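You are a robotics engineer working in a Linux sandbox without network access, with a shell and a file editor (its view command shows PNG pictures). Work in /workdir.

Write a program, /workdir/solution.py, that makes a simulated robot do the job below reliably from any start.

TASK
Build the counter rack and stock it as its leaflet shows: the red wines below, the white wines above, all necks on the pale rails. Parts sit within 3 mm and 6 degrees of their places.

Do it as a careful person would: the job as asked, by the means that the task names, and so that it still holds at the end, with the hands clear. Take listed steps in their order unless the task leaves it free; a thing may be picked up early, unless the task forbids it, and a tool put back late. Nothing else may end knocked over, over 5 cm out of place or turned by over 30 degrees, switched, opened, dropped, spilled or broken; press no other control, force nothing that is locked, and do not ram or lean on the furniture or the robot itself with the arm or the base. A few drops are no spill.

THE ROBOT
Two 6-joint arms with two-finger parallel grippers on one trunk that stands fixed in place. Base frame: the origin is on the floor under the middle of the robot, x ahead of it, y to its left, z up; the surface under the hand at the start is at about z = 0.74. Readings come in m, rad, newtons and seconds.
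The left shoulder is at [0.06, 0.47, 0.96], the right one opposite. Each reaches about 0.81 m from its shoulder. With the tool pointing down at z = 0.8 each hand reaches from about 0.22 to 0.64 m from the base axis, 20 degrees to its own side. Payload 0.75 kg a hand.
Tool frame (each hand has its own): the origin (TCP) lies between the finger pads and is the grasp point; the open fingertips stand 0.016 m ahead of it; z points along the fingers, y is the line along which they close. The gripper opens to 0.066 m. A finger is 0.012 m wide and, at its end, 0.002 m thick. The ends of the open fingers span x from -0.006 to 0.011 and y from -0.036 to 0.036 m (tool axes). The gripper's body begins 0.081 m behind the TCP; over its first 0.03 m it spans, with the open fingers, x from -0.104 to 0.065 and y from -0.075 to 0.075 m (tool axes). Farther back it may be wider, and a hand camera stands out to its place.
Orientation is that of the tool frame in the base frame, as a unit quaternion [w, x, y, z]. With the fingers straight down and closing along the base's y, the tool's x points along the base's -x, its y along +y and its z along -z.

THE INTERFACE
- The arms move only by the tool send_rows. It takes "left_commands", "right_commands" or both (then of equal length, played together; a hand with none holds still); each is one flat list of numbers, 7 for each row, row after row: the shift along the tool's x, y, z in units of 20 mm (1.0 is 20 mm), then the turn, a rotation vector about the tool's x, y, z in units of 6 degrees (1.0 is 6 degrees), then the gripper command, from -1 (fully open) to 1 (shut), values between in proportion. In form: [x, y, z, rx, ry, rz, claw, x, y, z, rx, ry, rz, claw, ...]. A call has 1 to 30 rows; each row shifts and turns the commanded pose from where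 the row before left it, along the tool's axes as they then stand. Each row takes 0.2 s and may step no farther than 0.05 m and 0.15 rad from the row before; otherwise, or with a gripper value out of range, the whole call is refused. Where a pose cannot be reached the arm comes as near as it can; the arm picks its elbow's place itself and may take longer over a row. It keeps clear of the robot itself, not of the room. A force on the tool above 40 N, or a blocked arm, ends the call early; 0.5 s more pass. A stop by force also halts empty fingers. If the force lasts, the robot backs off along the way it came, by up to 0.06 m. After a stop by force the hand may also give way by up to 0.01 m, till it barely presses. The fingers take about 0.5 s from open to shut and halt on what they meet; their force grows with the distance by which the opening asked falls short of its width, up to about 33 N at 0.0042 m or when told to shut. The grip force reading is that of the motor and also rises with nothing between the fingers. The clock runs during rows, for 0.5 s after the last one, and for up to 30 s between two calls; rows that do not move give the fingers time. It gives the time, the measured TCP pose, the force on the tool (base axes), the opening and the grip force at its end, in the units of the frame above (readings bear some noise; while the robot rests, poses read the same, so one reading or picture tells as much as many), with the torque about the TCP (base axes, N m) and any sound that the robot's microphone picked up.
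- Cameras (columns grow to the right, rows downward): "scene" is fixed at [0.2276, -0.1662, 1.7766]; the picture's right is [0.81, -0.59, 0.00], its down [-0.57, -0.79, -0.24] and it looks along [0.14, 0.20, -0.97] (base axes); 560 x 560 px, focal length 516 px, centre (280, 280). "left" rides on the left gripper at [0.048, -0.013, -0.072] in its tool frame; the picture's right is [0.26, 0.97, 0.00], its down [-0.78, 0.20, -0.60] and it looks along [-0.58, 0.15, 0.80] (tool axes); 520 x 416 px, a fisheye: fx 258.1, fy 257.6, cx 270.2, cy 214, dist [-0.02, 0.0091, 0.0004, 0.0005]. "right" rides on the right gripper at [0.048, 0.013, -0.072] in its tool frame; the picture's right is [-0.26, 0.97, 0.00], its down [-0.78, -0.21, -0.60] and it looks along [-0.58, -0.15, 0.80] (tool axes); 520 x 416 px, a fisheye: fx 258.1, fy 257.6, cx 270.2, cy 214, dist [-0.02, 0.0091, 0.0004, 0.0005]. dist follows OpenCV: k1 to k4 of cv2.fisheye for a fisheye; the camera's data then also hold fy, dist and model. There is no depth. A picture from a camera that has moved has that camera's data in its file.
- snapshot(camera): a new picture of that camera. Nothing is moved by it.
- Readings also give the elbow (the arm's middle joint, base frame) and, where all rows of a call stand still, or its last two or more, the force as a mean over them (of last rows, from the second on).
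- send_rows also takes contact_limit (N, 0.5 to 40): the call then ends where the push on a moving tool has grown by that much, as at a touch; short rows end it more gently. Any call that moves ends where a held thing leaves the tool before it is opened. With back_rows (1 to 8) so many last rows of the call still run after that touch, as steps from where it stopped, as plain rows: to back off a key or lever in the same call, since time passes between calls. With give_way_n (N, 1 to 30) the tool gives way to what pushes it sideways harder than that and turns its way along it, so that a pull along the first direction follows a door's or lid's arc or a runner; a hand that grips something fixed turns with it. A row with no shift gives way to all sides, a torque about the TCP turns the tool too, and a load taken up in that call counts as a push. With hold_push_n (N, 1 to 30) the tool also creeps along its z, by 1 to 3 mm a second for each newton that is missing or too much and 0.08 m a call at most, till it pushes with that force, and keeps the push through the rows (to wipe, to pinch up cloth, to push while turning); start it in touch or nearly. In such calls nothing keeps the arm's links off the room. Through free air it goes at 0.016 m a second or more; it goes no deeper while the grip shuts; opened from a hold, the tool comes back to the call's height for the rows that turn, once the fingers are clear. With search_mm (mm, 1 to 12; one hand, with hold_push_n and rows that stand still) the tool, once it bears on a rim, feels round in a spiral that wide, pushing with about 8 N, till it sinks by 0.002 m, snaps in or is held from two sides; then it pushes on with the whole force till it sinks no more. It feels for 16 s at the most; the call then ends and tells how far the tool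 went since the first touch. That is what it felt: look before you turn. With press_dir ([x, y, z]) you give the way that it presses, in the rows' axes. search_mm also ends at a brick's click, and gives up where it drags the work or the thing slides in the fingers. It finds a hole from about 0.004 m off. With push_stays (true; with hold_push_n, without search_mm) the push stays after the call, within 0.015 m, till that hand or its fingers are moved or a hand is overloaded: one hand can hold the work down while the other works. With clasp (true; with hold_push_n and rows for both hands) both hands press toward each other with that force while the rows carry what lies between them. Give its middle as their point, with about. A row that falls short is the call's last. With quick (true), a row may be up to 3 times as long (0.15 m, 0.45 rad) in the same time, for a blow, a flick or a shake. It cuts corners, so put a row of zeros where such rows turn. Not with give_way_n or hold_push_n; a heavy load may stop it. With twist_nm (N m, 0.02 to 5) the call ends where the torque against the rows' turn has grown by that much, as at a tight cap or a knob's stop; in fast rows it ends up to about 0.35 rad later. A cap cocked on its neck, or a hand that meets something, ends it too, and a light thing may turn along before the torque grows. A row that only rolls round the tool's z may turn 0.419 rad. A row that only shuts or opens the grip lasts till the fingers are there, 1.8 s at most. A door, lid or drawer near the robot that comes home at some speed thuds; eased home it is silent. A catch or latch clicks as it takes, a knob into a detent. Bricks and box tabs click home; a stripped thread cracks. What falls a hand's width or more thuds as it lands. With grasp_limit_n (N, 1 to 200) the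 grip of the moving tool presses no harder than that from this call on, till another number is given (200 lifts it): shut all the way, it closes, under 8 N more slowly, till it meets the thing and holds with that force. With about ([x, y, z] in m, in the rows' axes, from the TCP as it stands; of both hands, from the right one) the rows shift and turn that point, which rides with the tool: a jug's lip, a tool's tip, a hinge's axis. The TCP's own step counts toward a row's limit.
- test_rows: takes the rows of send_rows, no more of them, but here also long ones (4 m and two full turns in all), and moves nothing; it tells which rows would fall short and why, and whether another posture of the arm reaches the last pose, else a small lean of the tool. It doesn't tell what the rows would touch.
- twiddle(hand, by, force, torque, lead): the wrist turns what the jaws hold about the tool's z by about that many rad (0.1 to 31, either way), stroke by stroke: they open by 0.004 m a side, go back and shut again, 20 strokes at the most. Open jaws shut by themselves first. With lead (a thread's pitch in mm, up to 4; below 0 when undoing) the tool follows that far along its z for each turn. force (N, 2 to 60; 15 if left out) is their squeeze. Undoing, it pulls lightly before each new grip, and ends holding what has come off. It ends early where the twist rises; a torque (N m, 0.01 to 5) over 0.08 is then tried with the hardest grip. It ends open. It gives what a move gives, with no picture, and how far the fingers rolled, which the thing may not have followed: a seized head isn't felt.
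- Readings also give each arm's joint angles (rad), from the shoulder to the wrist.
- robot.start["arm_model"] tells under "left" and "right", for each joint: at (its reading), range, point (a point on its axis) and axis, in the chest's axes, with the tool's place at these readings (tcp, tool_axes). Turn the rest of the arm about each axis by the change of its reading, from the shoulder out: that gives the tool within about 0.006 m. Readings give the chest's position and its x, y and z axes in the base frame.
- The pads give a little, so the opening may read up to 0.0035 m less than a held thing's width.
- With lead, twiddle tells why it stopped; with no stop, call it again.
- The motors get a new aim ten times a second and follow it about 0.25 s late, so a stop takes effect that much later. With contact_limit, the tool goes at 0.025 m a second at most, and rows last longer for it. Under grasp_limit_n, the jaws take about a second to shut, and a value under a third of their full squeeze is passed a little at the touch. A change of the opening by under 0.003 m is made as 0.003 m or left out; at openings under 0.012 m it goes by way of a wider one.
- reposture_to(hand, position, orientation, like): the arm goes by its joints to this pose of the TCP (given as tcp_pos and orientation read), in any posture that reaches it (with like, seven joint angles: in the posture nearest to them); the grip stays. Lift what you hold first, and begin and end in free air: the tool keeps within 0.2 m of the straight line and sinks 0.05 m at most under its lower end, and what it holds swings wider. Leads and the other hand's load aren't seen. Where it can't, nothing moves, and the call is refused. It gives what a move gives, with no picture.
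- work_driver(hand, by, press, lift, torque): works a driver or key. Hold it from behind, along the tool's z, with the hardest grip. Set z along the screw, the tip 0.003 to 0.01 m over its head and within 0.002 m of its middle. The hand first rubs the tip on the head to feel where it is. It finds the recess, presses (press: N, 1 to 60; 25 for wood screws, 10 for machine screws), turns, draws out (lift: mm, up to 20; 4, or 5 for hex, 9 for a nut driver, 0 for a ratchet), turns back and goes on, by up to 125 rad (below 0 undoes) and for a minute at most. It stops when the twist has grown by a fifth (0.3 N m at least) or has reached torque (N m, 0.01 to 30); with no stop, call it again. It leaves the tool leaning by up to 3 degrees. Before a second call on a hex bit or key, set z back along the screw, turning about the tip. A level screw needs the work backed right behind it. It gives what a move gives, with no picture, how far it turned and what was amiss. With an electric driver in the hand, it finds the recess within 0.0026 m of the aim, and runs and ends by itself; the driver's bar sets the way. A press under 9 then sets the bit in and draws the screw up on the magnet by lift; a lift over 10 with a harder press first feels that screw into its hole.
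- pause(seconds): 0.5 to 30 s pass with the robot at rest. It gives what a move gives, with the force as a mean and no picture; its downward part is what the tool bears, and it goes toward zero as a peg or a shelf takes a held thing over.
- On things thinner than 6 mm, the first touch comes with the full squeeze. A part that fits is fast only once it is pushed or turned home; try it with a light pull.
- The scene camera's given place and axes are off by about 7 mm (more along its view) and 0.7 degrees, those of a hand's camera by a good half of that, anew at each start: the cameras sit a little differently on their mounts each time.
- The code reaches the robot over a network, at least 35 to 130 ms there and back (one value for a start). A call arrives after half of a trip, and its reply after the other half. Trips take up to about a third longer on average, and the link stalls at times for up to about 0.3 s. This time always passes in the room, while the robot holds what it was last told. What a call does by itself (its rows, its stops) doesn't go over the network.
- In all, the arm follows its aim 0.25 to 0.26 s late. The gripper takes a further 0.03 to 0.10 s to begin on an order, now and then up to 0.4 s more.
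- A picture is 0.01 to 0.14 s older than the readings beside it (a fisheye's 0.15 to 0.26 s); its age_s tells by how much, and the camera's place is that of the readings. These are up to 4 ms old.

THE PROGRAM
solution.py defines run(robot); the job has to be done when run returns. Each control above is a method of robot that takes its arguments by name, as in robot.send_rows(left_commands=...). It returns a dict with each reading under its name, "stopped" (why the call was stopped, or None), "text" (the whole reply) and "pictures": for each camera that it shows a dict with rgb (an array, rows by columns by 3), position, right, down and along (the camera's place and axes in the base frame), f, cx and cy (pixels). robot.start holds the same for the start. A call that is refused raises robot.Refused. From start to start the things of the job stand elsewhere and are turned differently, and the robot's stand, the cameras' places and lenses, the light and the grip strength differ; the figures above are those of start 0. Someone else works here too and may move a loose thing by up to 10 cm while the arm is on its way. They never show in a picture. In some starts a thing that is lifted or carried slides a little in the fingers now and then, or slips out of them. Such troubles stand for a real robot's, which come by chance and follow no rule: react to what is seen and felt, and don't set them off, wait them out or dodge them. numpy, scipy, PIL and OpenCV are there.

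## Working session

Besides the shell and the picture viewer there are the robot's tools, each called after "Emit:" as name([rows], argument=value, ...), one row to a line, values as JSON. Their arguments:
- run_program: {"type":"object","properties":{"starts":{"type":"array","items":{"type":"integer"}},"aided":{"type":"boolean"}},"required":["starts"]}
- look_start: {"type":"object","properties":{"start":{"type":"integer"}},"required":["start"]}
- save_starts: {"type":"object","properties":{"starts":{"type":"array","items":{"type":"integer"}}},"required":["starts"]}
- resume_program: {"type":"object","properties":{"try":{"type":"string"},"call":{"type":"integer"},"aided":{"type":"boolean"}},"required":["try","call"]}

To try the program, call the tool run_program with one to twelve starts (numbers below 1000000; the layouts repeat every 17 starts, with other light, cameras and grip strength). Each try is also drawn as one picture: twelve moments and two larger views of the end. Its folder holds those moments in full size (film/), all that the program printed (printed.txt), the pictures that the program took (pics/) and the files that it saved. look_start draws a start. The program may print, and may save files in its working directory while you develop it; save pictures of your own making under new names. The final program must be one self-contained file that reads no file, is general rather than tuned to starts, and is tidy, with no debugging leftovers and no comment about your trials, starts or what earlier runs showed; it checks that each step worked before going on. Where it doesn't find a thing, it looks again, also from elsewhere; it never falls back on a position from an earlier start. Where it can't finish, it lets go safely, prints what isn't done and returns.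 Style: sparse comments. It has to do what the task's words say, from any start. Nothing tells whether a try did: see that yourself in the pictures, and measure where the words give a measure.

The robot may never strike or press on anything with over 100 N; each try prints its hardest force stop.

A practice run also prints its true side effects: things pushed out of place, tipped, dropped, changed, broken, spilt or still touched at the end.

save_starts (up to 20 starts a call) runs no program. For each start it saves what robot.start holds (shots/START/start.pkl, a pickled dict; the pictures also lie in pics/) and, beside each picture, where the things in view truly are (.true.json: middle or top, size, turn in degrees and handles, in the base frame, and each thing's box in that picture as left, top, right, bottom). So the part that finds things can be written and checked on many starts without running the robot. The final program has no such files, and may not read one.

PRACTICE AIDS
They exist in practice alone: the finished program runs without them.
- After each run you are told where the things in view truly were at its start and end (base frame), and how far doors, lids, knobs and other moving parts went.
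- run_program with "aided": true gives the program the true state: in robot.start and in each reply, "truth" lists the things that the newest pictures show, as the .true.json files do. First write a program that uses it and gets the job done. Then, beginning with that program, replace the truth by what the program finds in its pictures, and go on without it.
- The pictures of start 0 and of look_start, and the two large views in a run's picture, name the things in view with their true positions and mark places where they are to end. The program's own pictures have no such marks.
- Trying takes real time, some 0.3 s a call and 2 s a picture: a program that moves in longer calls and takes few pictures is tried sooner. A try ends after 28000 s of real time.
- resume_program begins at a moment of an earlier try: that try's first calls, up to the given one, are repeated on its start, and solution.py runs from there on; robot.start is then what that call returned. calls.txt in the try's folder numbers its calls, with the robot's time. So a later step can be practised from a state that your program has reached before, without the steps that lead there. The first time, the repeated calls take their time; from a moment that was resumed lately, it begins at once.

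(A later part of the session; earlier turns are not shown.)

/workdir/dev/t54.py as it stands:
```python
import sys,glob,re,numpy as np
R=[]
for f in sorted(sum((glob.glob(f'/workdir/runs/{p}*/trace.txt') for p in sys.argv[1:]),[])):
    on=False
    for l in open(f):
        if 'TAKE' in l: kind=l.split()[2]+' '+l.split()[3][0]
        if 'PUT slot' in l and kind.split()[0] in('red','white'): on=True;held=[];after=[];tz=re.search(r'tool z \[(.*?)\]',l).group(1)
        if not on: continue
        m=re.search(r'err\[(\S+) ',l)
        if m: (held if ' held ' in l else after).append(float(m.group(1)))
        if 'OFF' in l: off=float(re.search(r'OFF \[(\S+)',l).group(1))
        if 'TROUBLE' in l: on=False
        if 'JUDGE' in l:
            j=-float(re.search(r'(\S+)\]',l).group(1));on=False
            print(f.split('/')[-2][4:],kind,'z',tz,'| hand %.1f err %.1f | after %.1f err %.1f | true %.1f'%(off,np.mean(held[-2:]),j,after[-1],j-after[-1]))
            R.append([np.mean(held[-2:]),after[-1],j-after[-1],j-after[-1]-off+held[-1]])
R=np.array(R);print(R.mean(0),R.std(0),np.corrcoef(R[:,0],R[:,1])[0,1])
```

Emit:
run_program(starts=[217,220,222,223,224,225,226,227,228,229,231,232], aided=true)

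```text
start 217: the program ran to its end; ended at 559 s after 434 calls; force stops 0; side effects: none; picture: runs/037_start217/film.png
truly, at the start (base frame, m): brass rack post middle [0.542, -0.022, 0.785], turned -118.0 degrees; brass rack post middle [0.535, -0.171, 0.785], turned -75.0 degrees; brass rack post middle [0.307, -0.105, 0.785], turned 20.0 degrees; brass rack post middle [0.499, -0.162, 0.785], turned -131.0 degrees; pale neck rail middle [0.584, -0.125, 0.764], turned -90.0 degrees; dark body rail middle [0.584, 0.125, 0.764], turned -90.0 degrees; sealed red quarter bottle middle [0.415, 0.245, 0.775], turned 90.0 degrees; sealed red quarter bottle middle [0.415, 0.333, 0.775], turned 90.0 degrees; sealed white quarter bottle middle [0.415, -0.245, 0.775], turned 90.0 degrees; sealed white quarter bottle middle [0.415, -0.333, 0.775], turned 90.0 degrees; bottle rack base middle [0.419, 0.0, 0.77], turned -90.0 degrees; counter rack work board middle [0.459, 0.0, 0.751], turned -90.0 degrees
truly, at the end (base frame, m): brass rack post middle [0.362, 0.089, 0.812], turned -95.0 degrees; brass rack post middle [0.362, -0.089, 0.812], turned -3.0 degrees; brass rack post middle [0.477, 0.089, 0.812], turned 0.0 degrees; brass rack post middle [0.476, -0.089, 0.812], turned -125.0 degrees; pale neck rail middle [0.362, 0.0, 0.849], turned -90.0 degrees; dark body rail middle [0.477, 0.0, 0.849], turned -90.0 degrees; sealed red quarter bottle middle [0.418, 0.036, 0.796], turned 90.0 degrees; sealed red quarter bottle middle [0.416, -0.036, 0.796], turned 90.0 degrees; sealed white quarter bottle middle [0.417, -0.036, 0.869], turned 90.0 degrees; sealed white quarter bottle middle [0.418, 0.036, 0.869], turned 90.0 degrees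; chocolate carton middle [0.384, 0.745, 0.75], turned -90.0 degrees; sealed tea tin middle [0.504, 0.745, 0.751], turned -90.0 degrees
the rack is built and stocked
sim 559 s, real 771 s, looks 179, troubles 0

start 220: the program ran to its end; ended at 589 s after 417 calls; force stops 0; side effects: none; picture: runs/037_start220/film.png
truly, at the start (base frame, m): brass rack post middle [0.308, 0.052, 0.785], turned -14.0 degrees; brass rack post middle [0.404, 0.091, 0.785], turned -154.0 degrees; brass rack post middle [0.406, 0.371, 0.749], turned -180.0 degrees; brass rack post middle [0.544, -0.201, 0.785], turned 4.0 degrees; pale neck rail middle [0.54, -0.064, 0.764], turned -88.0 degrees; dark body rail middle [0.596, 0.131, 0.764], turned 82.0 degrees; sealed red quarter bottle middle [0.415, 0.195, 0.775], turned 90.0 degrees; sealed red quarter bottle middle [0.415, 0.283, 0.775], turned 90.0 degrees; sealed white quarter bottle middle [0.415, -0.295, 0.775], turned 90.0 degrees; sealed white quarter bottle middle [0.415, -0.383, 0.775], turned 90.0 degrees; bottle rack base middle [0.419, -0.05, 0.77], turned -90.0 degrees; counter rack work board middle [0.459, -0.05, 0.751], turned -90.0 degrees
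truly, at the end (base frame, m): brass rack post middle [0.362, 0.039, 0.812], turned -177.0 degrees; brass rack post middle [0.477, 0.038, 0.812], turned -73.0 degrees; pale neck rail middle [0.362, -0.05, 0.849], turned -90.0 degrees; dark body rail middle [0.477, -0.05, 0.849], turned 90.0 degrees; sealed red quarter bottle middle [0.418, -0.086, 0.796], turned 90.0 degrees; sealed red quarter bottle middle [0.418, -0.014, 0.796], turned 90.0 degrees; sealed white quarter bottle middle [0.418, -0.086, 0.869], turned 90.0 degrees; sealed white quarter bottle middle [0.418, -0.014, 0.869], turned 90.0 degrees; chocolate carton middle [0.384, 0.695, 0.75], turned -90.0 degrees; sealed tea tin middle [0.504, 0.695, 0.751], turned -90.0 degrees
the rack is built and stocked
sim 588 s, real 807 s, looks 170, troubles 0

start 222: the program ran to its end; ended at 672 s after 474 calls; force stops 0; side effects: none; picture: runs/037_start222/film.png
truly, at the start (base frame, m): brass rack post middle [0.494, 0.045, 0.785], turned -85.0 degrees; brass rack post middle [0.391, 0.293, 0.775], turned -27.0 degrees; brass rack post middle [0.386, -0.287, 0.785], turned 99.0 degrees; pale neck rail middle [0.658, -0.201, 0.751], turned -96.0 degrees; dark body rail middle [0.56, 0.118, 0.764], turned -95.0 degrees; sealed red quarter bottle middle [0.415, 0.145, 0.775], turned 90.0 degrees; sealed red quarter bottle middle [0.415, 0.233, 0.775], turned 90.0 degrees; sealed white quarter bottle middle [0.415, -0.345, 0.775], turned 90.0 degrees; sealed white quarter bottle middle [0.415, -0.433, 0.775], turned 90.0 degrees; bottle rack base middle [0.419, -0.1, 0.77], turned -90.0 degrees; counter rack work board middle [0.459, -0.1, 0.751], turned -90.0 degrees
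truly, at the end (base frame, m): brass rack post middle [0.477, -0.011, 0.812], turned -84.0 degrees; brass rack post middle [0.362, -0.011, 0.812], turned 37.0 degrees; brass rack post middle [0.477, -0.189, 0.812], turned -133.0 degrees; pale neck rail middle [0.362, -0.1, 0.849], turned -90.0 degrees; dark body rail middle [0.477, -0.1, 0.849], turned -90.0 degrees; sealed red quarter bottle middle [0.417, -0.136, 0.796], turned 90.0 degrees; sealed red quarter bottle middle [0.418, -0.064, 0.796], turned 90.0 degrees; sealed white quarter bottle middle [0.417, -0.136, 0.869], turned 90.0 degrees; sealed white quarter bottle middle [0.417, -0.064, 0.869], turned 90.0 degrees; chocolate carton middle [0.384, 0.645, 0.75], turned -90.0 degrees; sealed tea tin middle [0.504, 0.645, 0.751], turned -90.0 degrees
the rack is built and stocked
sim 672 s, real 963 s, looks 194, troubles 0

start 223: the program ran to its end; ended at 570 s after 426 calls; force stops 0; side effects: none; picture: runs/037_start223/film.png
truly, at the start (base frame, m): brass rack post middle [0.265, -0.104, 0.785], turned -17.0 degrees; brass rack post middle [0.36, -0.295, 0.785], turned -77.0 degrees; brass rack post middle [0.569, -0.088, 0.785], turned 31.0 degrees; brass rack post middle [0.501, -0.481, 0.785], turned -153.0 degrees; pale neck rail middle [0.562, -0.327, 0.764], turned 95.0 degrees; dark body rail middle [0.534, -0.025, 0.764], turned -90.0 degrees; sealed red quarter bottle middle [0.365, 0.095, 0.775], turned 90.0 degrees; sealed red quarter bottle middle [0.365, 0.183, 0.775], turned 90.0 degrees; sealed white quarter bottle middle [0.365, -0.395, 0.775], turned 90.0 degrees; sealed white quarter bottle middle [0.365, -0.483, 0.775], turned 90.0 degrees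; bottle rack base middle [0.369, -0.15, 0.77], turned -90.0 degrees; counter rack work board middle [0.409, -0.15, 0.751], turned -90.0 degrees; counter rack leaflet middle [0.77, -0.05, 0.873], turned -105.0 degrees
truly, at the end (base frame, m): brass rack post middle [0.312, -0.061, 0.812], turned -134.0 degrees; brass rack post middle [0.427, -0.061, 0.812], turned 88.0 degrees; pale neck rail middle [0.312, -0.149, 0.849], turned 90.0 degrees; dark body rail middle [0.426, -0.15, 0.849], turned -90.0 degrees; sealed red quarter bottle middle [0.368, -0.186, 0.796], turned 90.0 degrees; sealed red quarter bottle middle [0.368, -0.114, 0.796], turned 90.0 degrees; sealed white quarter bottle middle [0.368, -0.186, 0.869], turned 90.0 degrees; sealed white quarter bottle middle [0.367, -0.114, 0.869], turned 90.0 degrees; chocolate carton middle [0.334, 0.595, 0.75], turned -90.0 degrees; sealed tea tin middle [0.454, 0.595, 0.751], turned -90.0 degrees
the rack is built and stocked
sim 570 s, real 892 s, looks 177, troubles 0

start 224: the program ran to its end; ended at 792 s after 614 calls; force stops 3, the hardest at 40 N; side effects: none; picture: runs/037_start224/film.png
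truly, at the start (base frame, m): brass rack post middle [0.598, 0.184, 0.785], turned 130.0 degrees; brass rack post middle [0.586, -0.413, 0.785], turned -38.0 degrees; brass rack post middle [0.361, -0.187, 0.785], turned -8.0 degrees; brass rack post middle [0.351, -0.044, 0.785], turned -156.0 degrees; pale neck rail middle [0.634, -0.225, 0.764], turned -90.0 degrees; dark body rail middle [0.634, 0.025, 0.764], turned -90.0 degrees; sealed red quarter bottle middle [0.465, 0.145, 0.775], turned 90.0 degrees; sealed red quarter bottle middle [0.465, 0.233, 0.775], turned 90.0 degrees; sealed white quarter bottle middle [0.465, -0.345, 0.775], turned 90.0 degrees; sealed white quarter bottle middle [0.465, -0.433, 0.775], turned 90.0 degrees; chocolate carton middle [0.434, 0.645, 0.75], turned -90.0 degrees; sealed tea tin middle [0.554, 0.645, 0.751], turned -90.0 degrees; bottle rack base middle [0.469, -0.1, 0.77], turned -90.0 degrees; counter rack work board middle [0.509, -0.1, 0.751], turned -90.0 degrees
truly, at the end (base frame, m): brass rack post middle [0.412, -0.012, 0.812], turned 101.0 degrees; brass rack post middle [0.528, -0.012, 0.812], turned -84.0 degrees; pale neck rail middle [0.412, -0.101, 0.849], turned -90.0 degrees; dark body rail middle [0.528, -0.101, 0.849], turned -90.0 degrees; sealed red quarter bottle middle [0.469, -0.066, 0.796], turned 90.0 degrees; sealed red quarter bottle middle [0.469, -0.138, 0.796], turned 90.0 degrees; sealed white quarter bottle middle [0.468, -0.137, 0.869], turned 90.0 degrees; sealed white quarter bottle middle [0.468, -0.065, 0.869], turned 90.0 degrees; chocolate carton middle [0.434, 0.645, 0.75], turned -90.0 degrees; sealed tea tin middle [0.554, 0.645, 0.751], turned -90.0 degrees
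the left arm was stopped: the force on the tool passed its limit at 40 N (the readings are from after the stop)
the left arm was stopped: the force on the tool passed its limit at 40 N (the readings are from after the stop)
the left arm was stopped: the force on the tool passed its limit at 40 N (the readings are from after the stop)
the rack is built and stocked
sim 792 s, real 1111 s, looks 261, troubles 3

start 225: the program ran to its end; ended at 583 s after 418 calls; force stops 0; side effects: none; picture: runs/037_start225/film.png
truly, at the start (base frame, m): brass rack post middle [0.287, 0.014, 0.775], turned 54.0 degrees; brass rack post middle [0.471, 0.095, 0.785], turned 12.0 degrees; brass rack post middle [0.401, 0.132, 0.785], turned -89.0 degrees; brass rack post middle [0.514, -0.217, 0.785], turned 41.0 degrees; pale neck rail middle [0.568, -0.26, 0.764], turned 93.0 degrees; dark body rail middle [0.601, 0.149, 0.764], turned 108.0 degrees; sealed red quarter bottle middle [0.415, 0.195, 0.775], turned 90.0 degrees; sealed red quarter bottle middle [0.415, 0.283, 0.775], turned 90.0 degrees; sealed white quarter bottle middle [0.415, -0.295, 0.775], turned 90.0 degrees; sealed white quarter bottle middle [0.415, -0.383, 0.775], turned 90.0 degrees; bottle rack base middle [0.419, -0.05, 0.77], turned -90.0 degrees; counter rack work board middle [0.459, -0.05, 0.751], turned -90.0 degrees
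truly, at the end (base frame, m): brass rack post middle [0.477, -0.14, 0.812], turned -27.0 degrees; brass rack post middle [0.477, 0.039, 0.812], turned 45.0 degrees; brass rack post middle [0.362, 0.039, 0.812], turned -114.0 degrees; brass rack post middle [0.362, -0.14, 0.812], turned 51.0 degrees; pale neck rail middle [0.362, -0.051, 0.849], turned 90.0 degrees; dark body rail middle [0.477, -0.05, 0.849], turned 90.0 degrees; sealed red quarter bottle middle [0.418, -0.086, 0.796], turned 90.0 degrees; sealed red quarter bottle middle [0.419, -0.014, 0.796], turned 90.0 degrees; sealed white quarter bottle middle [0.418, -0.086, 0.869], turned 90.0 degrees; sealed white quarter bottle middle [0.418, -0.014, 0.869], turned 90.0 degrees; chocolate carton middle [0.384, 0.695, 0.75], turned -90.0 degrees; sealed tea tin middle [0.504, 0.695, 0.751], turned -90.0 degrees
the rack is built and stocked
sim 583 s, real 788 s, looks 174, troubles 0

start 226: the program ran to its end; ended at 663 s after 474 calls; force stops 0; side effects: none; picture: runs/037_start226/film.png
truly, at the start (base frame, m): brass rack post middle [0.386, 0.321, 0.749], turned 173.0 degrees; brass rack post middle [0.499, -0.061, 0.785], turned -108.0 degrees; brass rack post middle [0.476, 0.047, 0.785], turned 136.0 degrees; brass rack post middle [0.433, -0.265, 0.785], turned -105.0 degrees; pale neck rail middle [0.56, -0.198, 0.764], turned -112.0 degrees; dark body rail middle [0.532, 0.188, 0.764], turned 75.0 degrees; sealed red quarter bottle middle [0.365, 0.145, 0.775], turned 90.0 degrees; sealed red quarter bottle middle [0.365, 0.233, 0.775], turned 90.0 degrees; sealed white quarter bottle middle [0.365, -0.345, 0.775], turned 90.0 degrees; sealed white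 quarter bottle middle [0.365, -0.433, 0.775], turned 90.0 degrees; bottle rack base middle [0.369, -0.1, 0.77], turned -90.0 degrees; counter rack work board middle [0.409, -0.1, 0.751], turned -90.0 degrees
truly, at the end (base frame, m): brass rack post middle [0.312, -0.011, 0.812], turned -104.0 degrees; brass rack post middle [0.427, -0.189, 0.812], turned -38.0 degrees; brass rack post middle [0.427, -0.011, 0.812], turned 109.0 degrees; brass rack post middle [0.312, -0.189, 0.812], turned -99.0 degrees; pale neck rail middle [0.312, -0.1, 0.849], turned -90.0 degrees; dark body rail middle [0.427, -0.1, 0.849], turned 90.0 degrees; sealed red quarter bottle middle [0.368, -0.136, 0.796], turned 90.0 degrees; sealed red quarter bottle middle [0.369, -0.064, 0.796], turned 90.0 degrees; sealed white quarter bottle middle [0.368, -0.136, 0.869], turned 90.0 degrees; sealed white quarter bottle middle [0.368, -0.064, 0.869], turned 90.0 degrees; chocolate carton middle [0.334, 0.645, 0.75], turned -90.0 degrees; sealed tea tin middle [0.454, 0.645, 0.751], turned -90.0 degrees
the rack is built and stocked
sim 662 s, real 987 s, looks 194, troubles 0

start 227: the program ran to its end; ended at 586 s after 437 calls; force stops 0; side effects: none; picture: runs/037_start227/film.png
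truly, at the start (base frame, m): brass rack post middle [0.537, 0.329, 0.785], turned -44.0 degrees; brass rack post middle [0.286, -0.002, 0.775], turned -156.0 degrees; brass rack post middle [0.37, -0.14, 0.785], turned 24.0 degrees; brass rack post middle [0.637, -0.166, 0.775], turned 108.0 degrees; pale neck rail middle [0.584, -0.125, 0.764], turned -90.0 degrees; dark body rail middle [0.64, 0.029, 0.76], turned 95.0 degrees; sealed red quarter bottle middle [0.415, 0.245, 0.775], turned 90.0 degrees; sealed red quarter bottle middle [0.415, 0.333, 0.775], turned 90.0 degrees; sealed white quarter bottle middle [0.415, -0.245, 0.775], turned 90.0 degrees; sealed white quarter bottle middle [0.415, -0.333, 0.775], turned 90.0 degrees; bottle rack base middle [0.419, 0.0, 0.77], turned -90.0 degrees; counter rack work board middle [0.459, 0.0, 0.751], turned -90.0 degrees
truly, at the end (base frame, m): brass rack post middle [0.362, 0.089, 0.812], turned -84.0 degrees; brass rack post middle [0.477, 0.089, 0.812], turned 134.0 degrees; pale neck rail middle [0.362, 0.0, 0.849], turned -90.0 degrees; dark body rail middle [0.476, 0.0, 0.849], turned 90.0 degrees; sealed red quarter bottle middle [0.416, 0.036, 0.796], turned 90.0 degrees; sealed red quarter bottle middle [0.417, -0.036, 0.796], turned 90.0 degrees; sealed white quarter bottle middle [0.418, -0.036, 0.869], turned 90.0 degrees; sealed white quarter bottle middle [0.418, 0.036, 0.869], turned 90.0 degrees; chocolate carton middle [0.384, 0.745, 0.75], turned -90.0 degrees; sealed tea tin middle [0.504, 0.745, 0.751], turned -90.0 degrees
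the rack is built and stocked
sim 586 s, real 873 s, looks 181, troubles 0

start 228: the program ran to its end; ended at 627 s after 474 calls; force stops 0; side effects: none; picture: runs/037_start228/film.png
truly, at the start (base frame, m): brass rack post middle [0.27, -0.07, 0.785], turned -159.0 degrees; brass rack post middle [0.5, -0.279, 0.785], turned -174.0 degrees; brass rack post middle [0.266, -0.169, 0.785], turned 2.0 degrees; brass rack post middle [0.49, -0.026, 0.785], turned 12.0 degrees; pale neck rail middle [0.582, -0.354, 0.763], turned -65.0 degrees; dark body rail middle [0.581, -0.042, 0.762], turned 100.0 degrees; sealed red quarter bottle middle [0.365, 0.095, 0.775], turned 90.0 degrees; sealed red quarter bottle middle [0.365, 0.183, 0.775], turned 90.0 degrees; sealed white quarter bottle middle [0.365, -0.395, 0.775], turned 90.0 degrees; sealed white quarter bottle middle [0.365, -0.483, 0.775], turned 90.0 degrees; bottle rack base middle [0.369, -0.15, 0.77], turned -90.0 degrees; counter rack work board middle [0.409, -0.15, 0.751], turned -90.0 degrees; counter rack leaflet middle [0.776, -0.031, 0.873], turned -83.0 degrees
truly, at the end (base frame, m): brass rack post middle [0.312, -0.239, 0.812], turned 104.0 degrees; brass rack post middle [0.312, -0.061, 0.812], turned -141.0 degrees; brass rack post middle [0.427, -0.239, 0.812], turned -64.0 degrees; brass rack post middle [0.427, -0.061, 0.812], turned 76.0 degrees; pale neck rail middle [0.312, -0.15, 0.849], turned 90.0 degrees; dark body rail middle [0.427, -0.15, 0.849], turned 90.0 degrees; sealed red quarter bottle middle [0.368, -0.186, 0.796], turned 90.0 degrees; sealed red quarter bottle middle [0.367, -0.114, 0.796], turned 90.0 degrees; sealed white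 quarter bottle middle [0.367, -0.186, 0.869], turned 90.0 degrees; sealed white quarter bottle middle [0.367, -0.114, 0.869], turned 90.0 degrees; chocolate carton middle [0.334, 0.595, 0.75], turned -90.0 degrees; sealed tea tin middle [0.454, 0.595, 0.751], turned -90.0 degrees
the rack is built and stocked
sim 626 s, real 968 s, looks 198, troubles 0

start 229: the program ran to its end; ended at 598 s after 480 calls; force stops 0; side effects: none; picture: runs/037_start229/film.png
truly, at the start (base frame, m): brass rack post middle [0.598, 0.026, 0.752], turned -62.0 degrees; brass rack post middle [0.428, -0.399, 0.775], turned -103.0 degrees; brass rack post middle [0.533, -0.074, 0.785], turned -153.0 degrees; brass rack post middle [0.485, -0.142, 0.785], turned -171.0 degrees; pale neck rail middle [0.543, -0.228, 0.764], turned 86.0 degrees; dark body rail middle [0.55, 0.139, 0.764], turned 95.0 degrees; sealed red quarter bottle middle [0.365, 0.245, 0.775], turned 90.0 degrees; sealed red quarter bottle middle [0.365, 0.333, 0.775], turned 90.0 degrees; sealed white quarter bottle middle [0.365, -0.245, 0.775], turned 90.0 degrees; sealed white quarter bottle middle [0.365, -0.333, 0.775], turned 90.0 degrees; bottle rack base middle [0.369, 0.0, 0.77], turned -90.0 degrees; counter rack work board middle [0.409, 0.0, 0.751], turned -90.0 degrees
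truly, at the end (base frame, m): brass rack post middle [0.427, 0.09, 0.812], turned 128.0 degrees; brass rack post middle [0.427, -0.088, 0.812], turned -112.0 degrees; brass rack post middle [0.312, 0.089, 0.812], turned -96.0 degrees; pale neck rail middle [0.312, 0.0, 0.849], turned 90.0 degrees; dark body rail middle [0.427, 0.001, 0.849], turned 90.0 degrees; sealed red quarter bottle middle [0.367, 0.036, 0.796], turned 90.0 degrees; sealed red quarter bottle middle [0.368, -0.036, 0.796], turned 90.0 degrees; sealed white quarter bottle middle [0.368, -0.035, 0.869], turned 90.0 degrees; sealed white quarter bottle middle [0.367, 0.037, 0.869], turned 90.0 degrees; chocolate carton middle [0.334, 0.745, 0.75], turned -90.0 degrees; sealed tea tin middle [0.454, 0.745, 0.751], turned -90.0 degrees
the rack is built and stocked
sim 598 s, real 937 s, looks 207, troubles 0

start 231: the program ran to its end; ended at 710 s after 549 calls; force stops 0; side effects: none; picture: runs/037_start231/film.png
truly, at the start (base frame, m): brass rack post middle [0.38, 0.143, 0.785], turned -14.0 degrees; brass rack post middle [0.548, -0.083, 0.785], turned 86.0 degrees; brass rack post middle [0.564, 0.234, 0.785], turned -51.0 degrees; brass rack post middle [0.308, -0.065, 0.785], turned -21.0 degrees; pale neck rail middle [0.609, -0.216, 0.764], turned -55.0 degrees; dark body rail middle [0.593, 0.101, 0.764], turned -84.0 degrees; sealed red quarter bottle middle [0.415, 0.195, 0.775], turned 90.0 degrees; sealed red quarter bottle middle [0.415, 0.283, 0.775], turned 90.0 degrees; sealed white quarter bottle middle [0.415, -0.295, 0.775], turned 90.0 degrees; sealed white quarter bottle middle [0.415, -0.383, 0.775], turned 90.0 degrees; bottle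 rack base middle [0.419, -0.05, 0.77], turned -90.0 degrees; counter rack work board middle [0.459, -0.05, 0.751], turned -90.0 degrees
truly, at the end (base frame, m): brass rack post middle [0.361, 0.039, 0.812], turned -22.0 degrees; brass rack post middle [0.477, -0.14, 0.812], turned 139.0 degrees; brass rack post middle [0.362, -0.14, 0.812], turned 4.0 degrees; pale neck rail middle [0.361, -0.051, 0.849], turned 90.0 degrees; dark body rail middle [0.476, -0.051, 0.849], turned -90.0 degrees; sealed red quarter bottle middle [0.417, -0.087, 0.796], turned 90.0 degrees; sealed red quarter bottle middle [0.419, -0.015, 0.796], turned 90.0 degrees; sealed white quarter bottle middle [0.416, -0.087, 0.869], turned 90.0 degrees; sealed white quarter bottle middle [0.417, -0.015, 0.869], turned 90.0 degrees; chocolate carton middle [0.384, 0.695, 0.75], turned -90.0 degrees; sealed tea tin middle [0.504, 0.695, 0.751], turned -90.0 degrees
the rack is built and stocked
sim 710 s, real 1053 s, looks 232, troubles 0

start 232: the program ran to its end; ended at 643 s after 511 calls; force stops 0; side effects: none; picture: runs/037_start232/film.png
truly, at the start (base frame, m): brass rack post middle [0.359, -0.165, 0.785], turned 32.0 degrees; brass rack post middle [0.549, 0.017, 0.785], turned -39.0 degrees; brass rack post middle [0.431, 0.131, 0.785], turned -95.0 degrees; brass rack post middle [0.361, -0.42, 0.749], turned -10.0 degrees; pale neck rail middle [0.543, -0.183, 0.764], turned -120.0 degrees; dark body rail middle [0.546, 0.228, 0.764], turned 73.0 degrees; sealed red quarter bottle middle [0.365, 0.245, 0.775], turned 90.0 degrees; sealed red quarter bottle middle [0.365, 0.333, 0.775], turned 90.0 degrees; sealed white quarter bottle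 middle [0.365, -0.245, 0.775], turned 90.0 degrees; sealed white quarter bottle middle [0.365, -0.333, 0.775], turned 90.0 degrees; bottle rack base middle [0.369, 0.0, 0.77], turned -90.0 degrees; counter rack work board middle [0.409, 0.0, 0.751], turned -90.0 degrees
truly, at the end (base frame, m): brass rack post middle [0.427, 0.088, 0.812], turned -88.0 degrees; brass rack post middle [0.312, 0.089, 0.812], turned -80.0 degrees; brass rack post middle [0.426, -0.09, 0.812], turned -61.0 degrees; pale neck rail middle [0.312, 0.0, 0.849], turned -90.0 degrees; dark body rail middle [0.426, 0.0, 0.849], turned 90.0 degrees; sealed red quarter bottle middle [0.368, 0.036, 0.796], turned 90.0 degrees; sealed red quarter bottle middle [0.367, -0.037, 0.796], turned 90.0 degrees; sealed white quarter bottle middle [0.367, -0.036, 0.869], turned 90.0 degrees; sealed white quarter bottle middle [0.367, 0.036, 0.869], turned 90.0 degrees; chocolate carton middle [0.334, 0.745, 0.75], turned -90.0 degrees; sealed tea tin middle [0.454, 0.745, 0.751], turned -90.0 degrees
the rack is built and stocked
sim 643 s, real 1032 s, looks 222, troubles 0
```

```bash
cd /workdir/dev; cp -r src src_ctx10a; f=../runs/037_start224/trace.txt; grep -n "TAKE\|PUT\|TROUBLE\|SURVEY\|JUDGE\|TEXT" $f | head -32 | cut -c1-190; n=$(grep -n "STOPPED" $f | head -1 | cut -d: -f1); sed -n "$((n-8)),$((n+16))p" $f | sed 's/board.*slid/slid/' | cut -c1-170; python t54.py 037 | tail -n 3
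```

```text
22:  45.8 SURVEY 10 re[449 151 776] re[450 240 776] wh[440 -338 776] wh[439 -428 776] pa[611 -222 764] da[615 28 765] po[582 188 786] po[560 -409 786] po[339 -179 786] po[331 -36 785]
23:  45.8 TAKE red left cost 7.6 [0.450 0.240 0.776] -> [0.447 -0.058 0.796] grip [-8 -3 -19] tool z [0.30 -0.39 -0.87] x [-0.95 -0.11 -0.28] 
37:  85.5 PUT slot cost 3.7 [0.447 -0.058 0.796] tool z [0.31 -0.45 -0.84]
93: 113.2 TROUBLE the left arm was stopped: the force on the tool passed its limit at 40 N (the readings are from after the stop)
97: 117.3 TROUBLE the left arm was stopped: the force on the tool passed its limit at 40 N (the readings are from after the stop)
100: 121.1 TROUBLE the left arm was stopped: the force on the tool passed its limit at 40 N (the readings are from after the stop)
124: 171.9 SURVEY 10 re[449 151 776] re[446 -59 797] wh[440 -340 776] wh[438 -428 776] pa[611 -223 764] da[615 28 764] po[582 188 785] po[560 -410 786] po[338 -179 786] po[331 -36 785]
125: 171.9 JUDGE red [-1.2 0.2 1.0] 0.3 deg seated
126: 171.9 TAKE red right cost 1.3 [0.446 -0.058 0.796] -> [0.446 -0.130 0.796] grip [-5 1 -21] tool z [0.21 0.13 -0.97] x [-0.98 0.05 -0.21] 
142: 194.6 PUT slot cost 0.3 [0.446 -0.130 0.796] tool z [0.21 0.11 -0.97]
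184: 212.4 JUDGE red [-0.4 0.3 -0.4] 0.9 deg seated
185: 212.4 TAKE post right cost 0.1 [0.331 -0.036 0.786] -> [0.475 -0.255 0.785] grip [3 0 13] tool z [0.08 0.07 -0.99] x [-0.76 -0.64 -0.10] 
199: 247.2 PUT aside cost 0.1 [0.475 -0.255 0.785] tool z [0.09 0.05 -0.99]
241: 267.7 TAKE red left cost 12.3 [0.449 0.153 0.776] -> [0.447 -0.059 0.796] grip [-7 -4 -19] tool z [0.30 -0.45 -0.84] x [-0.95 -0.12 -0.27] 
254: 287.0 PUT slot cost 7.4 [0.447 -0.059 0.796] tool z [0.29 -0.50 -0.81]
335: 322.9 JUDGE red [-0.3 0.5 0.8] 0.4 deg seated
336: 322.9 TAKE post right cost 1.0 [0.475 -0.257 0.786] -> [0.508 -0.007 0.813] grip [-0 0 14] tool z [0.34 -0.22 -0.91] x [-0.76 0.50 -0.41] 
349: 345.5 PUT slot cost 0.6 [0.507 -0.007 0.813] tool z [0.22 0.32 -0.92]
429: 381.9 JUDGE post [0.6 1.3 -0.9] 0.2 deg seated
430: 381.9 TAKE post left cost 0.3 [0.583 0.188 0.786] -> [0.393 -0.005 0.813] grip [1 0 14] tool z [0.28 -0.13 -0.95] x [-0.87 0.39 -0.31] 
445: 406.1 PUT slot cost 0.1 [0.393 -0.005 0.813] tool z [0.18 -0.26 -0.95]
487: 425.4 JUDGE post [0.2 -0.4 0.5] 0.3 deg seated
488: 425.4 TAKE post right cost 0.3 [0.339 -0.180 0.786] -> [0.505 -0.185 0.813] grip [3 0 13] tool z [0.09 0.06 -0.99] x [-0.84 -0.53 -0.10] 
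501: 447.3 PUT slot cost 0.1 [0.505 -0.185 0.813] tool z [0.04 0.12 -0.99]
605: 489.1 JUDGE post [0.1 -0.1 0.4] 0.5 deg seated
606: 489.1 TAKE post right cost 0.2 [0.562 -0.411 0.786] -> [0.389 -0.183 0.813] grip [3 0 13] tool z [0.10 0.01 -0.99] x [-0.98 -0.14 -0.10] 
622: 505.3 PUT slot cost 0.1 [0.389 -0.183 0.813] tool z [0.08 0.07 -0.99]
726: 545.4 JUDGE post [-0.2 -0.2 -0.1] 0.3 deg seated
727: 545.4 TAKE pale right cost 1.8 [0.611 -0.221 0.764] -> [0.391 -0.094 0.849] grip [0 -6 9] tool z [0.12 0.31 -0.94] x [-0.02 0.95 0.31] 
741: 563.6 PUT slot cost 0.2 [0.391 -0.092 0.849] tool z [0.04 0.27 -0.96]
841: 605.1 JUDGE pale [-0.7 0.1 0.3] 0.3 deg seated
842: 605.1 TAKE dark left cost 8.2 [0.616 0.029 0.764] -> [0.506 -0.095 0.849] grip [0 98 7] tool z [0.19 -0.59 -0.78] x [-0.15 -0.81 0.57] 
 109.5   OFF [1.2 0.0 0.2 1.2 0.6 2.1] miss 1.6 turn 1.0 aside [0.0 0.0]
 109.5   STEP 0.0 push 1.8
 110.8    follow 1 miss [1.7 0.6 1.3] [2 0 -5 3 4 -0] F [2 -2 8] w 50.6
 110.8 look 24 c62 l 0.3s d[-0.6 -0.3 -0.0][0.0 0.0 -0.0] slid[-0.0 -0.0 0.0][0.0 -0.0 -0.0] err[0.1 0.3 0.7] tilt 90
 110.8   OFF [1.3 0.0 0.2 1.3 0.6 2.1] miss 1.7 turn 1.0 aside [0.0 0.0]
 110.8   RESTED lean [20.0 -0.3]
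 110.8   SUNK 2.1
 110.8   LINE UP
 113.2 STOPPED stopped in row 8 (left hand): the force on the tool passed its limit at 40 N (the readings are from after the stop); the commanded pose is now the measured
 113.2 TROUBLE the left arm was stopped: the force on the tool passed its limit at 40 N (the readings are from after the stop)
 113.2 FREE HANDS
 114.4 grip 0.0 -> 50.6
 117.3 STOPPED stopped in row 12 (left hand): the force on the tool passed its limit at 40 N (the readings are from after the stop); the commanded pose is now the measure
 117.3 TROUBLE the left arm was stopped: the force on the tool passed its limit at 40 N (the readings are from after the stop)
 118.5 grip 0.0 -> 50.6
 121.1 STOPPED stopped in row 11 (left hand): the force on the tool passed its limit at 40 N (the readings are from after the stop); the commanded pose is now the measure
 121.1 TROUBLE the left arm was stopped: the force on the tool passed its limit at 40 N (the readings are from after the stop)
 122.2 grip 0.0 -> 50.6
 123.5    follow 2 miss [1.1 -1.0 4.0] [0 -5 -1 1 -3 -0] F [-7 8 -3] w 50.6
 124.7 grip 64.0 -> 63.6
 127.1    follow 7 miss [4.6 -1.4 18.3] [5 -26 2 -11 -14 10] F [15 -16 -4] w 63.6
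 134.4    follow 29 miss [-3.0 -2.7 -0.5] [10 -16 16 -12 -4 9] F [7 6 3] w 63.6
 140.2    follow 24 miss [-3.3 0.9 0.4] [-7 -8 13 8 1 -0] F [-9 11 -2] w 63.6
 143.1    follow 9 miss [1.7 -0.0 0.3] [0 7 -13 6 6 0] F [3 -3 1] w 63.6
 145.5    follow 7 miss [-1.3 0.8 1.7] [-1 -11 15 3 -7 0] F [20 -12 3] w 63.6
start232 white r z 0.10 0.24 -0.97 | hand 0.8 err -0.5 | after 0.3 err -0.9 | true 1.2
start232 white r z 0.00 0.21 -0.98 | hand 0.1 err 0.9 | after -0.0 err 0.7 | true -0.7
[ 0.06698113  0.00377358  0.06037736 -0.01886792] [0.60943396 0.60155844 0.70559479 0.28882103] 0.6452077208908048
```

```bash
cd /workdir/dev; cat src/10_geom.py src/20_shapes.py
```

```text
"""Builds the counter rack and stocks it: red wines, posts, upper rails, white wines."""
import itertools

import cv2
import numpy as np
from scipy.spatial.transform import Rotation

MM = 0.001
DEG = np.pi / 180
EX, EY, EZ = np.eye(3)


# ---------------------------------------------------------------- geometry

def rx(a):
    c, s = np.cos(a), np.sin(a)
    return np.array([[1, 0, 0], [0, c, -s], [0, s, c]])


def ry(a):
    c, s = np.cos(a), np.sin(a)
    return np.array([[c, 0, s], [0, 1, 0], [-s, 0, c]])


def rz(a):
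    c, s = np.cos(a), np.sin(a)
    return np.array([[c, -s, 0], [s, c, 0], [0, 0, 1]])


def rot(vector):
    return cv2.Rodrigues(np.array(vector, float))[0]


def rotvec(R):
    return Rotation.from_matrix(R).as_rotvec()


def norm(v):
    return np.linalg.norm(v, axis=-1)


def unit(v):
    return v / (norm(v)[..., None] + 1e-12)


def angle(a, b):
    return np.arccos(np.clip(unit(a) @ unit(b), -1, 1))


def swing(a, b):
    """The least turn that takes direction a to direction b."""
    return rot(unit(np.cross(a, b)) * angle(a, b))


def frame(p=(0, 0, 0), R=np.eye(3)):
    T = np.eye(4)
    T[:3, :3], T[:3, 3] = R, p
    return T


def frames(places, turns, dtype=float):
    """Every turn at every place."""
    T = np.tile(np.eye(4, dtype=dtype), (len(turns), len(places), 1, 1))
    T[..., :3, 3], T[..., :3, :3] = places, np.array(turns)[:, None]
    return T.reshape(-1, 4, 4)


def grid(*axes):
    return np.stack(np.meshgrid(*axes), -1).reshape(-1, len(axes))


def inv(T):
    return frame(-T[:3, :3].T @ T[:3, 3], T[:3, :3].T)


def apply(T, P):
    """Points of the frame T (or of each of several frames) in the room."""
    return np.asarray(P, float) @ T[..., :3, :3].swapaxes(-1, -2) + (T[:3, 3] if T.ndim == 2 else T[..., None, :3, 3])


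def local(T, P):
    return (np.asarray(P, float) - T[:3, 3]) @ T[:3, :3]


def shifted(T, step):
    return frame(T[:3, 3] + step, T[:3, :3])


def twisted(T, d, pivot=None):
    """T shifted by d[:3] and turned by d[3:] about the pivot (its own origin if none)."""
    pivot = T[:3, 3] if pivot is None else pivot
    R = rot(d[3:])
    return frame(pivot + R @ (T[:3, 3] - pivot) + d[:3], R @ T[:3, :3])


def twist(A, B):
    """The shift and turn that take frame A to frame B."""
    return np.r_[B[:3, 3] - A[:3, 3], rotvec(B[:3, :3] @ A[:3, :3].T)]


def between(A, B, share):
    return twisted(A, twist(A, B) * share)


def spread(shift_mm, turn_deg, R=np.eye(3)):
    """Square root of a pose covariance, given along the axes R."""
    S = np.zeros((6, 6))
    S[:3, :3] = R * (np.ones(3) * shift_mm * MM)
    S[3:, 3:] = R * (np.ones(3) * turn_deg * DEG)
    return S


def levered(S, lever):
    """The spread of a pose that lies by the lever away from where S holds."""
    return np.r_[S[:3] + np.cross(S[3:].T, lever).T, S[3:]]


def root(C):
    values, vectors = np.linalg.eigh(C)
    return vectors * np.sqrt(np.maximum(values, 0))


# ---------------------------------------------------------------- the parts

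RAIL_HALF = np.array([11, 104, 14]) * MM
RAIL_X = 57.5 * MM
HOLE_Y, HOLE_R = 89 * MM, 5.65 * MM
NOTCH_Y = 36 * MM
PALE_NOTCH, DARK_NOTCH = (14.7 * MM, 19.7 * MM), (26.6 * MM, 20 * MM)  # radius, height of the centre
PLATE_HALF = np.array([75, 103.4, 6]) * MM
POST_R, POST_HALF = 9 * MM, 22.5 * MM
PIN_R, PIN_END = 5 * MM, 35.5 * MM
BOTTLE_R, BOTTLE_HALF, CAP_R, CAP_Z = 25.7 * MM, 93.6 * MM, 13.6 * MM, 52.4 * MM
GLASS = np.array([(-91, 25.7), (12, 25.7), (16, 25.35), (20, 24.5), (24, 22.85), (28, 20.7), (32, 17.8), (36, 15.35),
                  (40, 13.9), (44, 13.4), (52.4, 12.8)]) * MM  # height and radius
BOARD_HALF = np.array([164.5, 384.8, 4.7]) * MM
BLOCK_HALF = np.array([12.8, 12.8, 5.9]) * MM
LEAFLET_HALF, LEAFLET_LEAN = np.array([153, 210, 1]) * MM, 60 * DEG
TABLE_Z, BOARD_Z, BASE_X = 0.74, 0.75, -40 * MM
RAILS, BOTTLES = ("pale", "dark"), ("white", "red")
PLATFORM = (0.2, 0.835)  # front and top of the robot's own stand
BLOCKS = grid([-90, -10], [-160, 160], [0]) * MM
CRADLES = grid([-44], [-333, -245, 245, 333], [0]) * MM
CHOCK_HALF, CHOCK_AT = np.array([35, 3.2, 2.5]) * MM, np.array([38.5, 19, 2.5]) * MM


def box_distance(P, half):
    q = np.abs(P) - half
    return norm(np.maximum(q, 0)) + np.minimum(q.max(-1), 0)


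def rod_distance(P, radius, half):
    a, b = np.hypot(P[..., 0], P[..., 1]) - radius, np.abs(P[..., 2]) - half
    return np.hypot(np.maximum(a, 0), np.maximum(b, 0)) + np.minimum(np.maximum(a, b), 0)


def polyline(corners, step=3 * MM, dark=None):
    """Edge samples as rows of: point, step along the edge, direction to the darker side."""
    rows = []
    corners = np.asarray(corners, float)
    for a, b in zip(corners, corners[1:]):
        n = max(1, round(norm(b - a) / step + 0.017))
        P = a + (np.arange(n)[:, None] + 0.5) / n * (b - a)
        rows.append(np.c_[P, np.tile((b - a) / n, (n, 1)), np.tile(np.zeros(3) if dark is None else dark, (n, 1))])
    return np.vstack(rows)


def ring(centre, radius, n=24, hole=False):
    a = (np.arange(n) + 0.5) * 2 * np.pi / n
    out = np.c_[np.cos(a), np.sin(a), 0 * a]
    return np.c_[centre + radius * out, np.cross(EZ, out) * 2 * np.pi * radius / n, -out * hole]


def rectangle(half, z, step=3 * MM):
    return polyline([(x * half[0], y * half[1], z) for x, y in ((1, 1), (1, -1), (-1, -1), (-1, 1), (1, 1))], step)


def moved(edges, step):
    return edges + np.r_[step, np.zeros(6)]


class Shape:
    half = None
    lines = np.zeros((0, 9))

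    @property
    def skin(self):
        return self.lines[::2, :3]

    def distance(self, P):
        return box_distance(P, self.half)

    def edges(self, eye):
        return self.lines


class Box(Shape):
    def __init__(self, half, step=3 * MM, hole=False):
        self.half = np.asarray(half, float)
        self.lines = np.vstack([rectangle(half, half[2], step), rectangle(half, -half[2], step)]
                               + [ring(half[2] * EZ, HOLE_R, hole=True)] * hole)


class Rail(Shape):
    """Long along y, notches up."""

    def __init__(self, notch):
        self.half, self.notch = RAIL_HALF, notch
        (w, l, h), (r, zc) = RAIL_HALF, notch
        a = np.linspace(-1, 1, 13) * np.arccos((zc - h) / r)
        arcs = [(y + r * np.sin(t), zc - r * np.cos(t)) for y in (-NOTCH_Y, NOTCH_Y) for t in a]
        outline = [(-l, -h), (-l, h)] + arcs + [(l, h), (l, -h), (-l, -h)]
        across = [(y, z) for y, z in outline[:-1] if abs(z) > h - 1e-6]
        self.lines = np.vstack([polyline([(x, y, z) for y, z in outline]) for x in (-w, w)]
                               + [polyline([(-w, y, z), (w, y, z)]) for y, z in across]
                               + [ring((0, y, z), HOLE_R, hole=True) for y in (-HOLE_Y, HOLE_Y) for z in (-h, h)])

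    def distance(self, P):
        notch = self.notch[0] - np.hypot(np.abs(P[..., 1]) - NOTCH_Y, P[..., 2] - self.notch[1])
        return np.maximum(box_distance(P, self.half), notch)


class Turned(Shape):
    """A body of revolution about z, given by stretches of (z, radius)."""

    def __init__(self, stretches, rings):
        self.side = np.vstack([polyline([(r, 0, z) for z, r in s], 2.5 * MM) for s in stretches])
        self.lines = np.vstack([ring(z * EZ, r, n) for z, r, n in rings])

    @property
    def skin(self):
        return np.vstack([self.lines[:, :3]] + [self.side[::3, :3] @ rz(a) for a in np.arange(12) * np.pi / 6])

    def edges(self, eye):
        r, z, dr, dz = self.side[:, [0, 2, 3, 5]].T
        cos = (r - dr / dz * (z - eye[2])) / (np.hypot(eye[0], eye[1]) + 1e-9)
        rows = [self.lines]
        for sign in (1, -1):
            a = np.arctan2(eye[1], eye[0]) + sign * np.arccos(np.clip(cos, -1, 1))
            c, s = np.cos(a), np.sin(a)
            step = np.c_[dr * c, dr * s, dz] * np.where(np.abs(cos) < 1, 1, 1e-3)[:, None]
            rows.append(np.c_[r * c, r * s, z, step, np.zeros((len(r), 3))])
        return np.vstack(rows)


class Post(Turned):
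    def __init__(self):
        self.half = np.array([POST_R, POST_R, PIN_END])
        chamfer = 1 * MM
        super().__init__([[(-POST_HALF, POST_R), (POST_HALF, POST_R)]]
                         + [[(s * POST_HALF, PIN_R), (s * (PIN_END - chamfer), PIN_R)] for s in (-1, 1)],
                         [(s * POST_HALF, POST_R, 28) for s in (-1, 1)]
                         + [(s * PIN_END, PIN_R - chamfer, 16) for s in (-1, 1)])

    def distance(self, P):
        return np.minimum(rod_distance(P, POST_R, POST_HALF), rod_distance(P, PIN_R, PIN_END))


class Bottle(Turned):
    """Neck toward +z. Bright glass looks wider by its halo."""

    def __init__(self, halo=0.0):
        self.half = np.array([BOTTLE_R, BOTTLE_R, BOTTLE_HALF])
        glass = GLASS + (0, halo)
        super().__init__([glass, [(CAP_Z, CAP_R), (BOTTLE_HALF - 1 * MM, CAP_R)]],
                         [(CAP_Z, CAP_R, 36), (BOTTLE_HALF, CAP_R - 0.8 * MM, 36), (*glass[0], 48),
                          (-BOTTLE_HALF, BOTTLE_R - 2.5 * MM, 48)])

    def distance(self, P):
        return rod_distance(P, np.interp(P[..., 2], *GLASS.T), BOTTLE_HALF)


class Group(Shape):
    def __init__(self, members):
        self.members = [(shape, np.array(at, float)) for shape, at in members]
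        self.half = np.max([np.abs(at) + shape.half for shape, at in self.members], 0)
        self.lines = np.vstack([moved(shape.lines, at) for shape, at in self.members])

    def distance(self, P):
        d = self.members[0][0].distance(P - self.members[0][1])
        for shape, at in self.members[1:]:
            near = np.abs(P[..., 1] - at[1]) - shape.half[1] < d
            d[near] = np.minimum(d[near], shape.distance(P[near] - at))
        return d


class Board(Group):
    """Origin in the middle of its top."""

    def __init__(self):
        block, chock = Box(BLOCK_HALF, hole=True), Box(CHOCK_HALF, 6 * MM)
        super().__init__([(Box(BOARD_HALF, 6 * MM), -BOARD_HALF[2] * EZ)]
                         + [(block, at + BLOCK_HALF[2] * EZ) for at in BLOCKS]
                         + [(chock, at + CHOCK_AT * (1, side, 1)) for at in CRADLES for side in (-1, 1)])


class Base(Group):
    """Origin in the middle of its underside, the dark rail toward +x."""

    def __init__(self):
        z = 2 * PLATE_HALF[2] + RAIL_HALF[2]
        super().__init__([(Box(PLATE_HALF), PLATE_HALF[2] * EZ),
                          (Rail(PALE_NOTCH), (-RAIL_X, 0, z)), (Rail(DARK_NOTCH), (RAIL_X, 0, z))])
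        self.lines = self.lines[self.distance(self.lines[:, :3] + 0.5 * MM * EZ) > -0.3 * MM]


SHAPES = {"board": Board(), "base": Base(), "post": Post(), "pale": Rail(PALE_NOTCH), "dark": Rail(DARK_NOTCH),
          "red": Bottle(), "white": Bottle(0.4 * MM), "leaflet": Box(LEAFLET_HALF, 8 * MM)}


class Thing:
    def __init__(self, kind, T, shape=None):
        self.kind, self.T = kind, T
        self.shape = shape or SHAPES[kind]
        self.seat = None

    @property
    def p(self):
        return self.T[:3, 3]

    def distance(self, P):
        return self.shape.distance(local(self.T, P))

    @property
    def axis(self):
        return self.T[:3, self.shape.half.argmax()]

    def spine(self, share):
        """Points along that share of its length."""
        return self.p + np.outer(np.linspace(-share, share, 9), self.axis * self.shape.half.max())

    def edges(self, eye):
        rows = self.shape.edges(local(self.T, eye))
        return moved((rows.reshape(-1, 3, 3) @ self.T[:3, :3].T).reshape(-1, 9), self.p)

    def hides(self, P, eye, margin=0.0):
        """Which of the points it hides from the eye, if swollen by the margin."""
        A, half = local(self.T, P), self.shape.half + margin
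        D = local(self.T, eye) - A
        length = norm(D)
        D = D / length[:, None] + 1e-9
        a, b = (-half - A) / D, (half - A) / D
        enter = np.maximum(np.minimum(a, b).max(1), 0)
        leave = np.minimum(np.maximum(a, b).min(1), length)
        hidden = leave > enter + 0.3 * MM
        if hidden.any():
            share = np.array([0.01, 0.04, 0.1, 0.18, 0.28, 0.39, 0.5, 0.61, 0.72, 0.83, 0.94])
            t = enter[hidden, None] + (leave - enter)[hidden, None] * share
            hidden[hidden] = self.shape.distance(A[hidden, None] + t[..., None] * D[hidden, None]).min(1) < margin - 0.15 * MM
        return hidden


# ---------------------------------------------------------------- the rack

PIN = PIN_END - POST_HALF
RAIL_TOP = 2 * (PLATE_HALF[2] + RAIL_HALF[2])
STOREY = 2 * (POST_HALF + RAIL_HALF[2])
BOTTLE_X, BOTTLE_Z = -1.7 * MM, 45.6 * MM
LYING = ry(np.pi / 2)
NECK_TO_PALE = rz(np.pi) @ LYING


class Slot:
    """A place in the rack, in the frame of its base."""

    def __init__(self, kind, p, R=np.eye(3)):
        self.kind, self.pose = kind, frame(p, R)


# The leaflet's steps.
STEPS = ([Slot("red", (BOTTLE_X, y, BOTTLE_Z), NECK_TO_PALE) for y in (-NOTCH_Y, NOTCH_Y)],
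         [Slot("post", (x, y, RAIL_TOP + POST_HALF)) for x in (-RAIL_X, RAIL_X) for y in (-HOLE_Y, HOLE_Y)],
         [Slot(kind, (x, 0, RAIL_TOP + STOREY - RAIL_HALF[2])) for kind, x in zip(RAILS, (-RAIL_X, RAIL_X))],
         [Slot("white", (BOTTLE_X, y, BOTTLE_Z + STOREY), NECK_TO_PALE) for y in (-NOTCH_Y, NOTCH_Y)])
SLOTS = [slot for step in STEPS for slot in step]


# ---------------------------------------------------------------- the hand

TIP_Z, PAD_X = 15.75 * MM, 3.5 * MM
PAD = np.array([PAD_X, 0, 8 * MM])
FULL_WIDTH = 66 * MM
# Cuts through a finger: z, x from and to, y from and to (counted from the pad's end).
FINGER = np.array([[-78, -22, 22, 7, 28], [-52, -26, 26, 6.8, 27], [-38, -20.4, 27, 5.5, 25], [-29, -17, 18, 4.6, 22],
                   [-12, -10.9, 14.4, 2.8, 14.5], [15.75, -0.75, 8.8, 0.1, 2.3]]).T * MM


def box_points(low, high, step):
    P = grid(*[np.linspace(a, b, int(np.ceil((b - a) / step)) + 1) for a, b in zip(low, high)])
    return P[(np.isclose(P, low) | np.isclose(P, high)).any(1)]


class FingerOutline(Shape):
    """The edges of the dark fingers that the hand's camera sees, in the tool's frame."""

    def __init__(self, width):
        self.half = np.zeros(3)
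        lines = (([(8.95, 2.65, 15), (14.38, 14.51, -12)], -EX), ([(-1.01, 0.1, 15), (-21.02, 5.68, -40)], EX),
                 ([(7.95, 0.12, 15.75), (0, 0.12, 15.75)], -EZ))
        self.lines = np.vstack([polyline((np.array(ends) * MM + width / 2 * EY) * (1, side, 1), 1.5 * MM, dark)
                                for ends, dark in lines for side in (1, -1)])


class Fingers(Shape):
    """Both fingers, a little swollen, as they block the view."""

    def __init__(self, width):
        self.width = width
        self.half = np.array([29 * MM, width / 2 + 30 * MM, 80 * MM])

    def distance(self, P):
        x, y, z = P[..., 0], np.abs(P[..., 1]) - self.width / 2, P[..., 2]
        x0, x1, y0, y1 = (np.interp(z, FINGER[0], row) for row in FINGER[1:])
        return np.max([x0 - x, x - x1, y0 - y, y - y1, z - TIP_Z], 0) - 1.1 * MM


def finger_points():
    cuts = []
    for z in TIP_Z - np.array([0, 4, 9, 15, 22, 30, 38, 46, 54, 62, 71, 81, 91]) * MM:
        x0, x1, y0, y1 = (np.interp(z, FINGER[0], row) for row in FINGER[1:])
        P = np.array(list(itertools.product(np.linspace(x0, x1, 5), np.linspace(y0, y1, 3), [z])))
        cuts.append(np.delete(P, [4, 7, 10], 0))
    return np.vstack(cuts)


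FINGER_POINTS = finger_points()
BODY = np.array([((-22, -76, -110), (22, 76, -76)), ((-32, -30, -135), (36, 30, -79)), ((36, -26, -95), (67, 26, -67)),
                 ((-112, -26, -140), (-50, 26, -92)), ((-36, -36, -235), (36, 36, -135))]) * MM
BODY_POINTS = np.vstack([box_points(*box, step * MM) for box, step in zip(BODY, (13, 17, 11, 16, 24))])


class Hand(Fingers):
    """A whole hand, as it stands in the way of the other one."""

    def __init__(self, width):
        super().__init__(width)
        self.half = np.abs(BODY).max((0, 1))

    def distance(self, P):
        return np.min([super().distance(P)] + [box_distance(P - (low + high) / 2, (high - low) / 2) for low, high in BODY], 0)


def hand_points(width):
    finger = FINGER_POINTS + width / 2 * EY
    return np.vstack([finger, finger * (1, -1, 1), BODY_POINTS])
```

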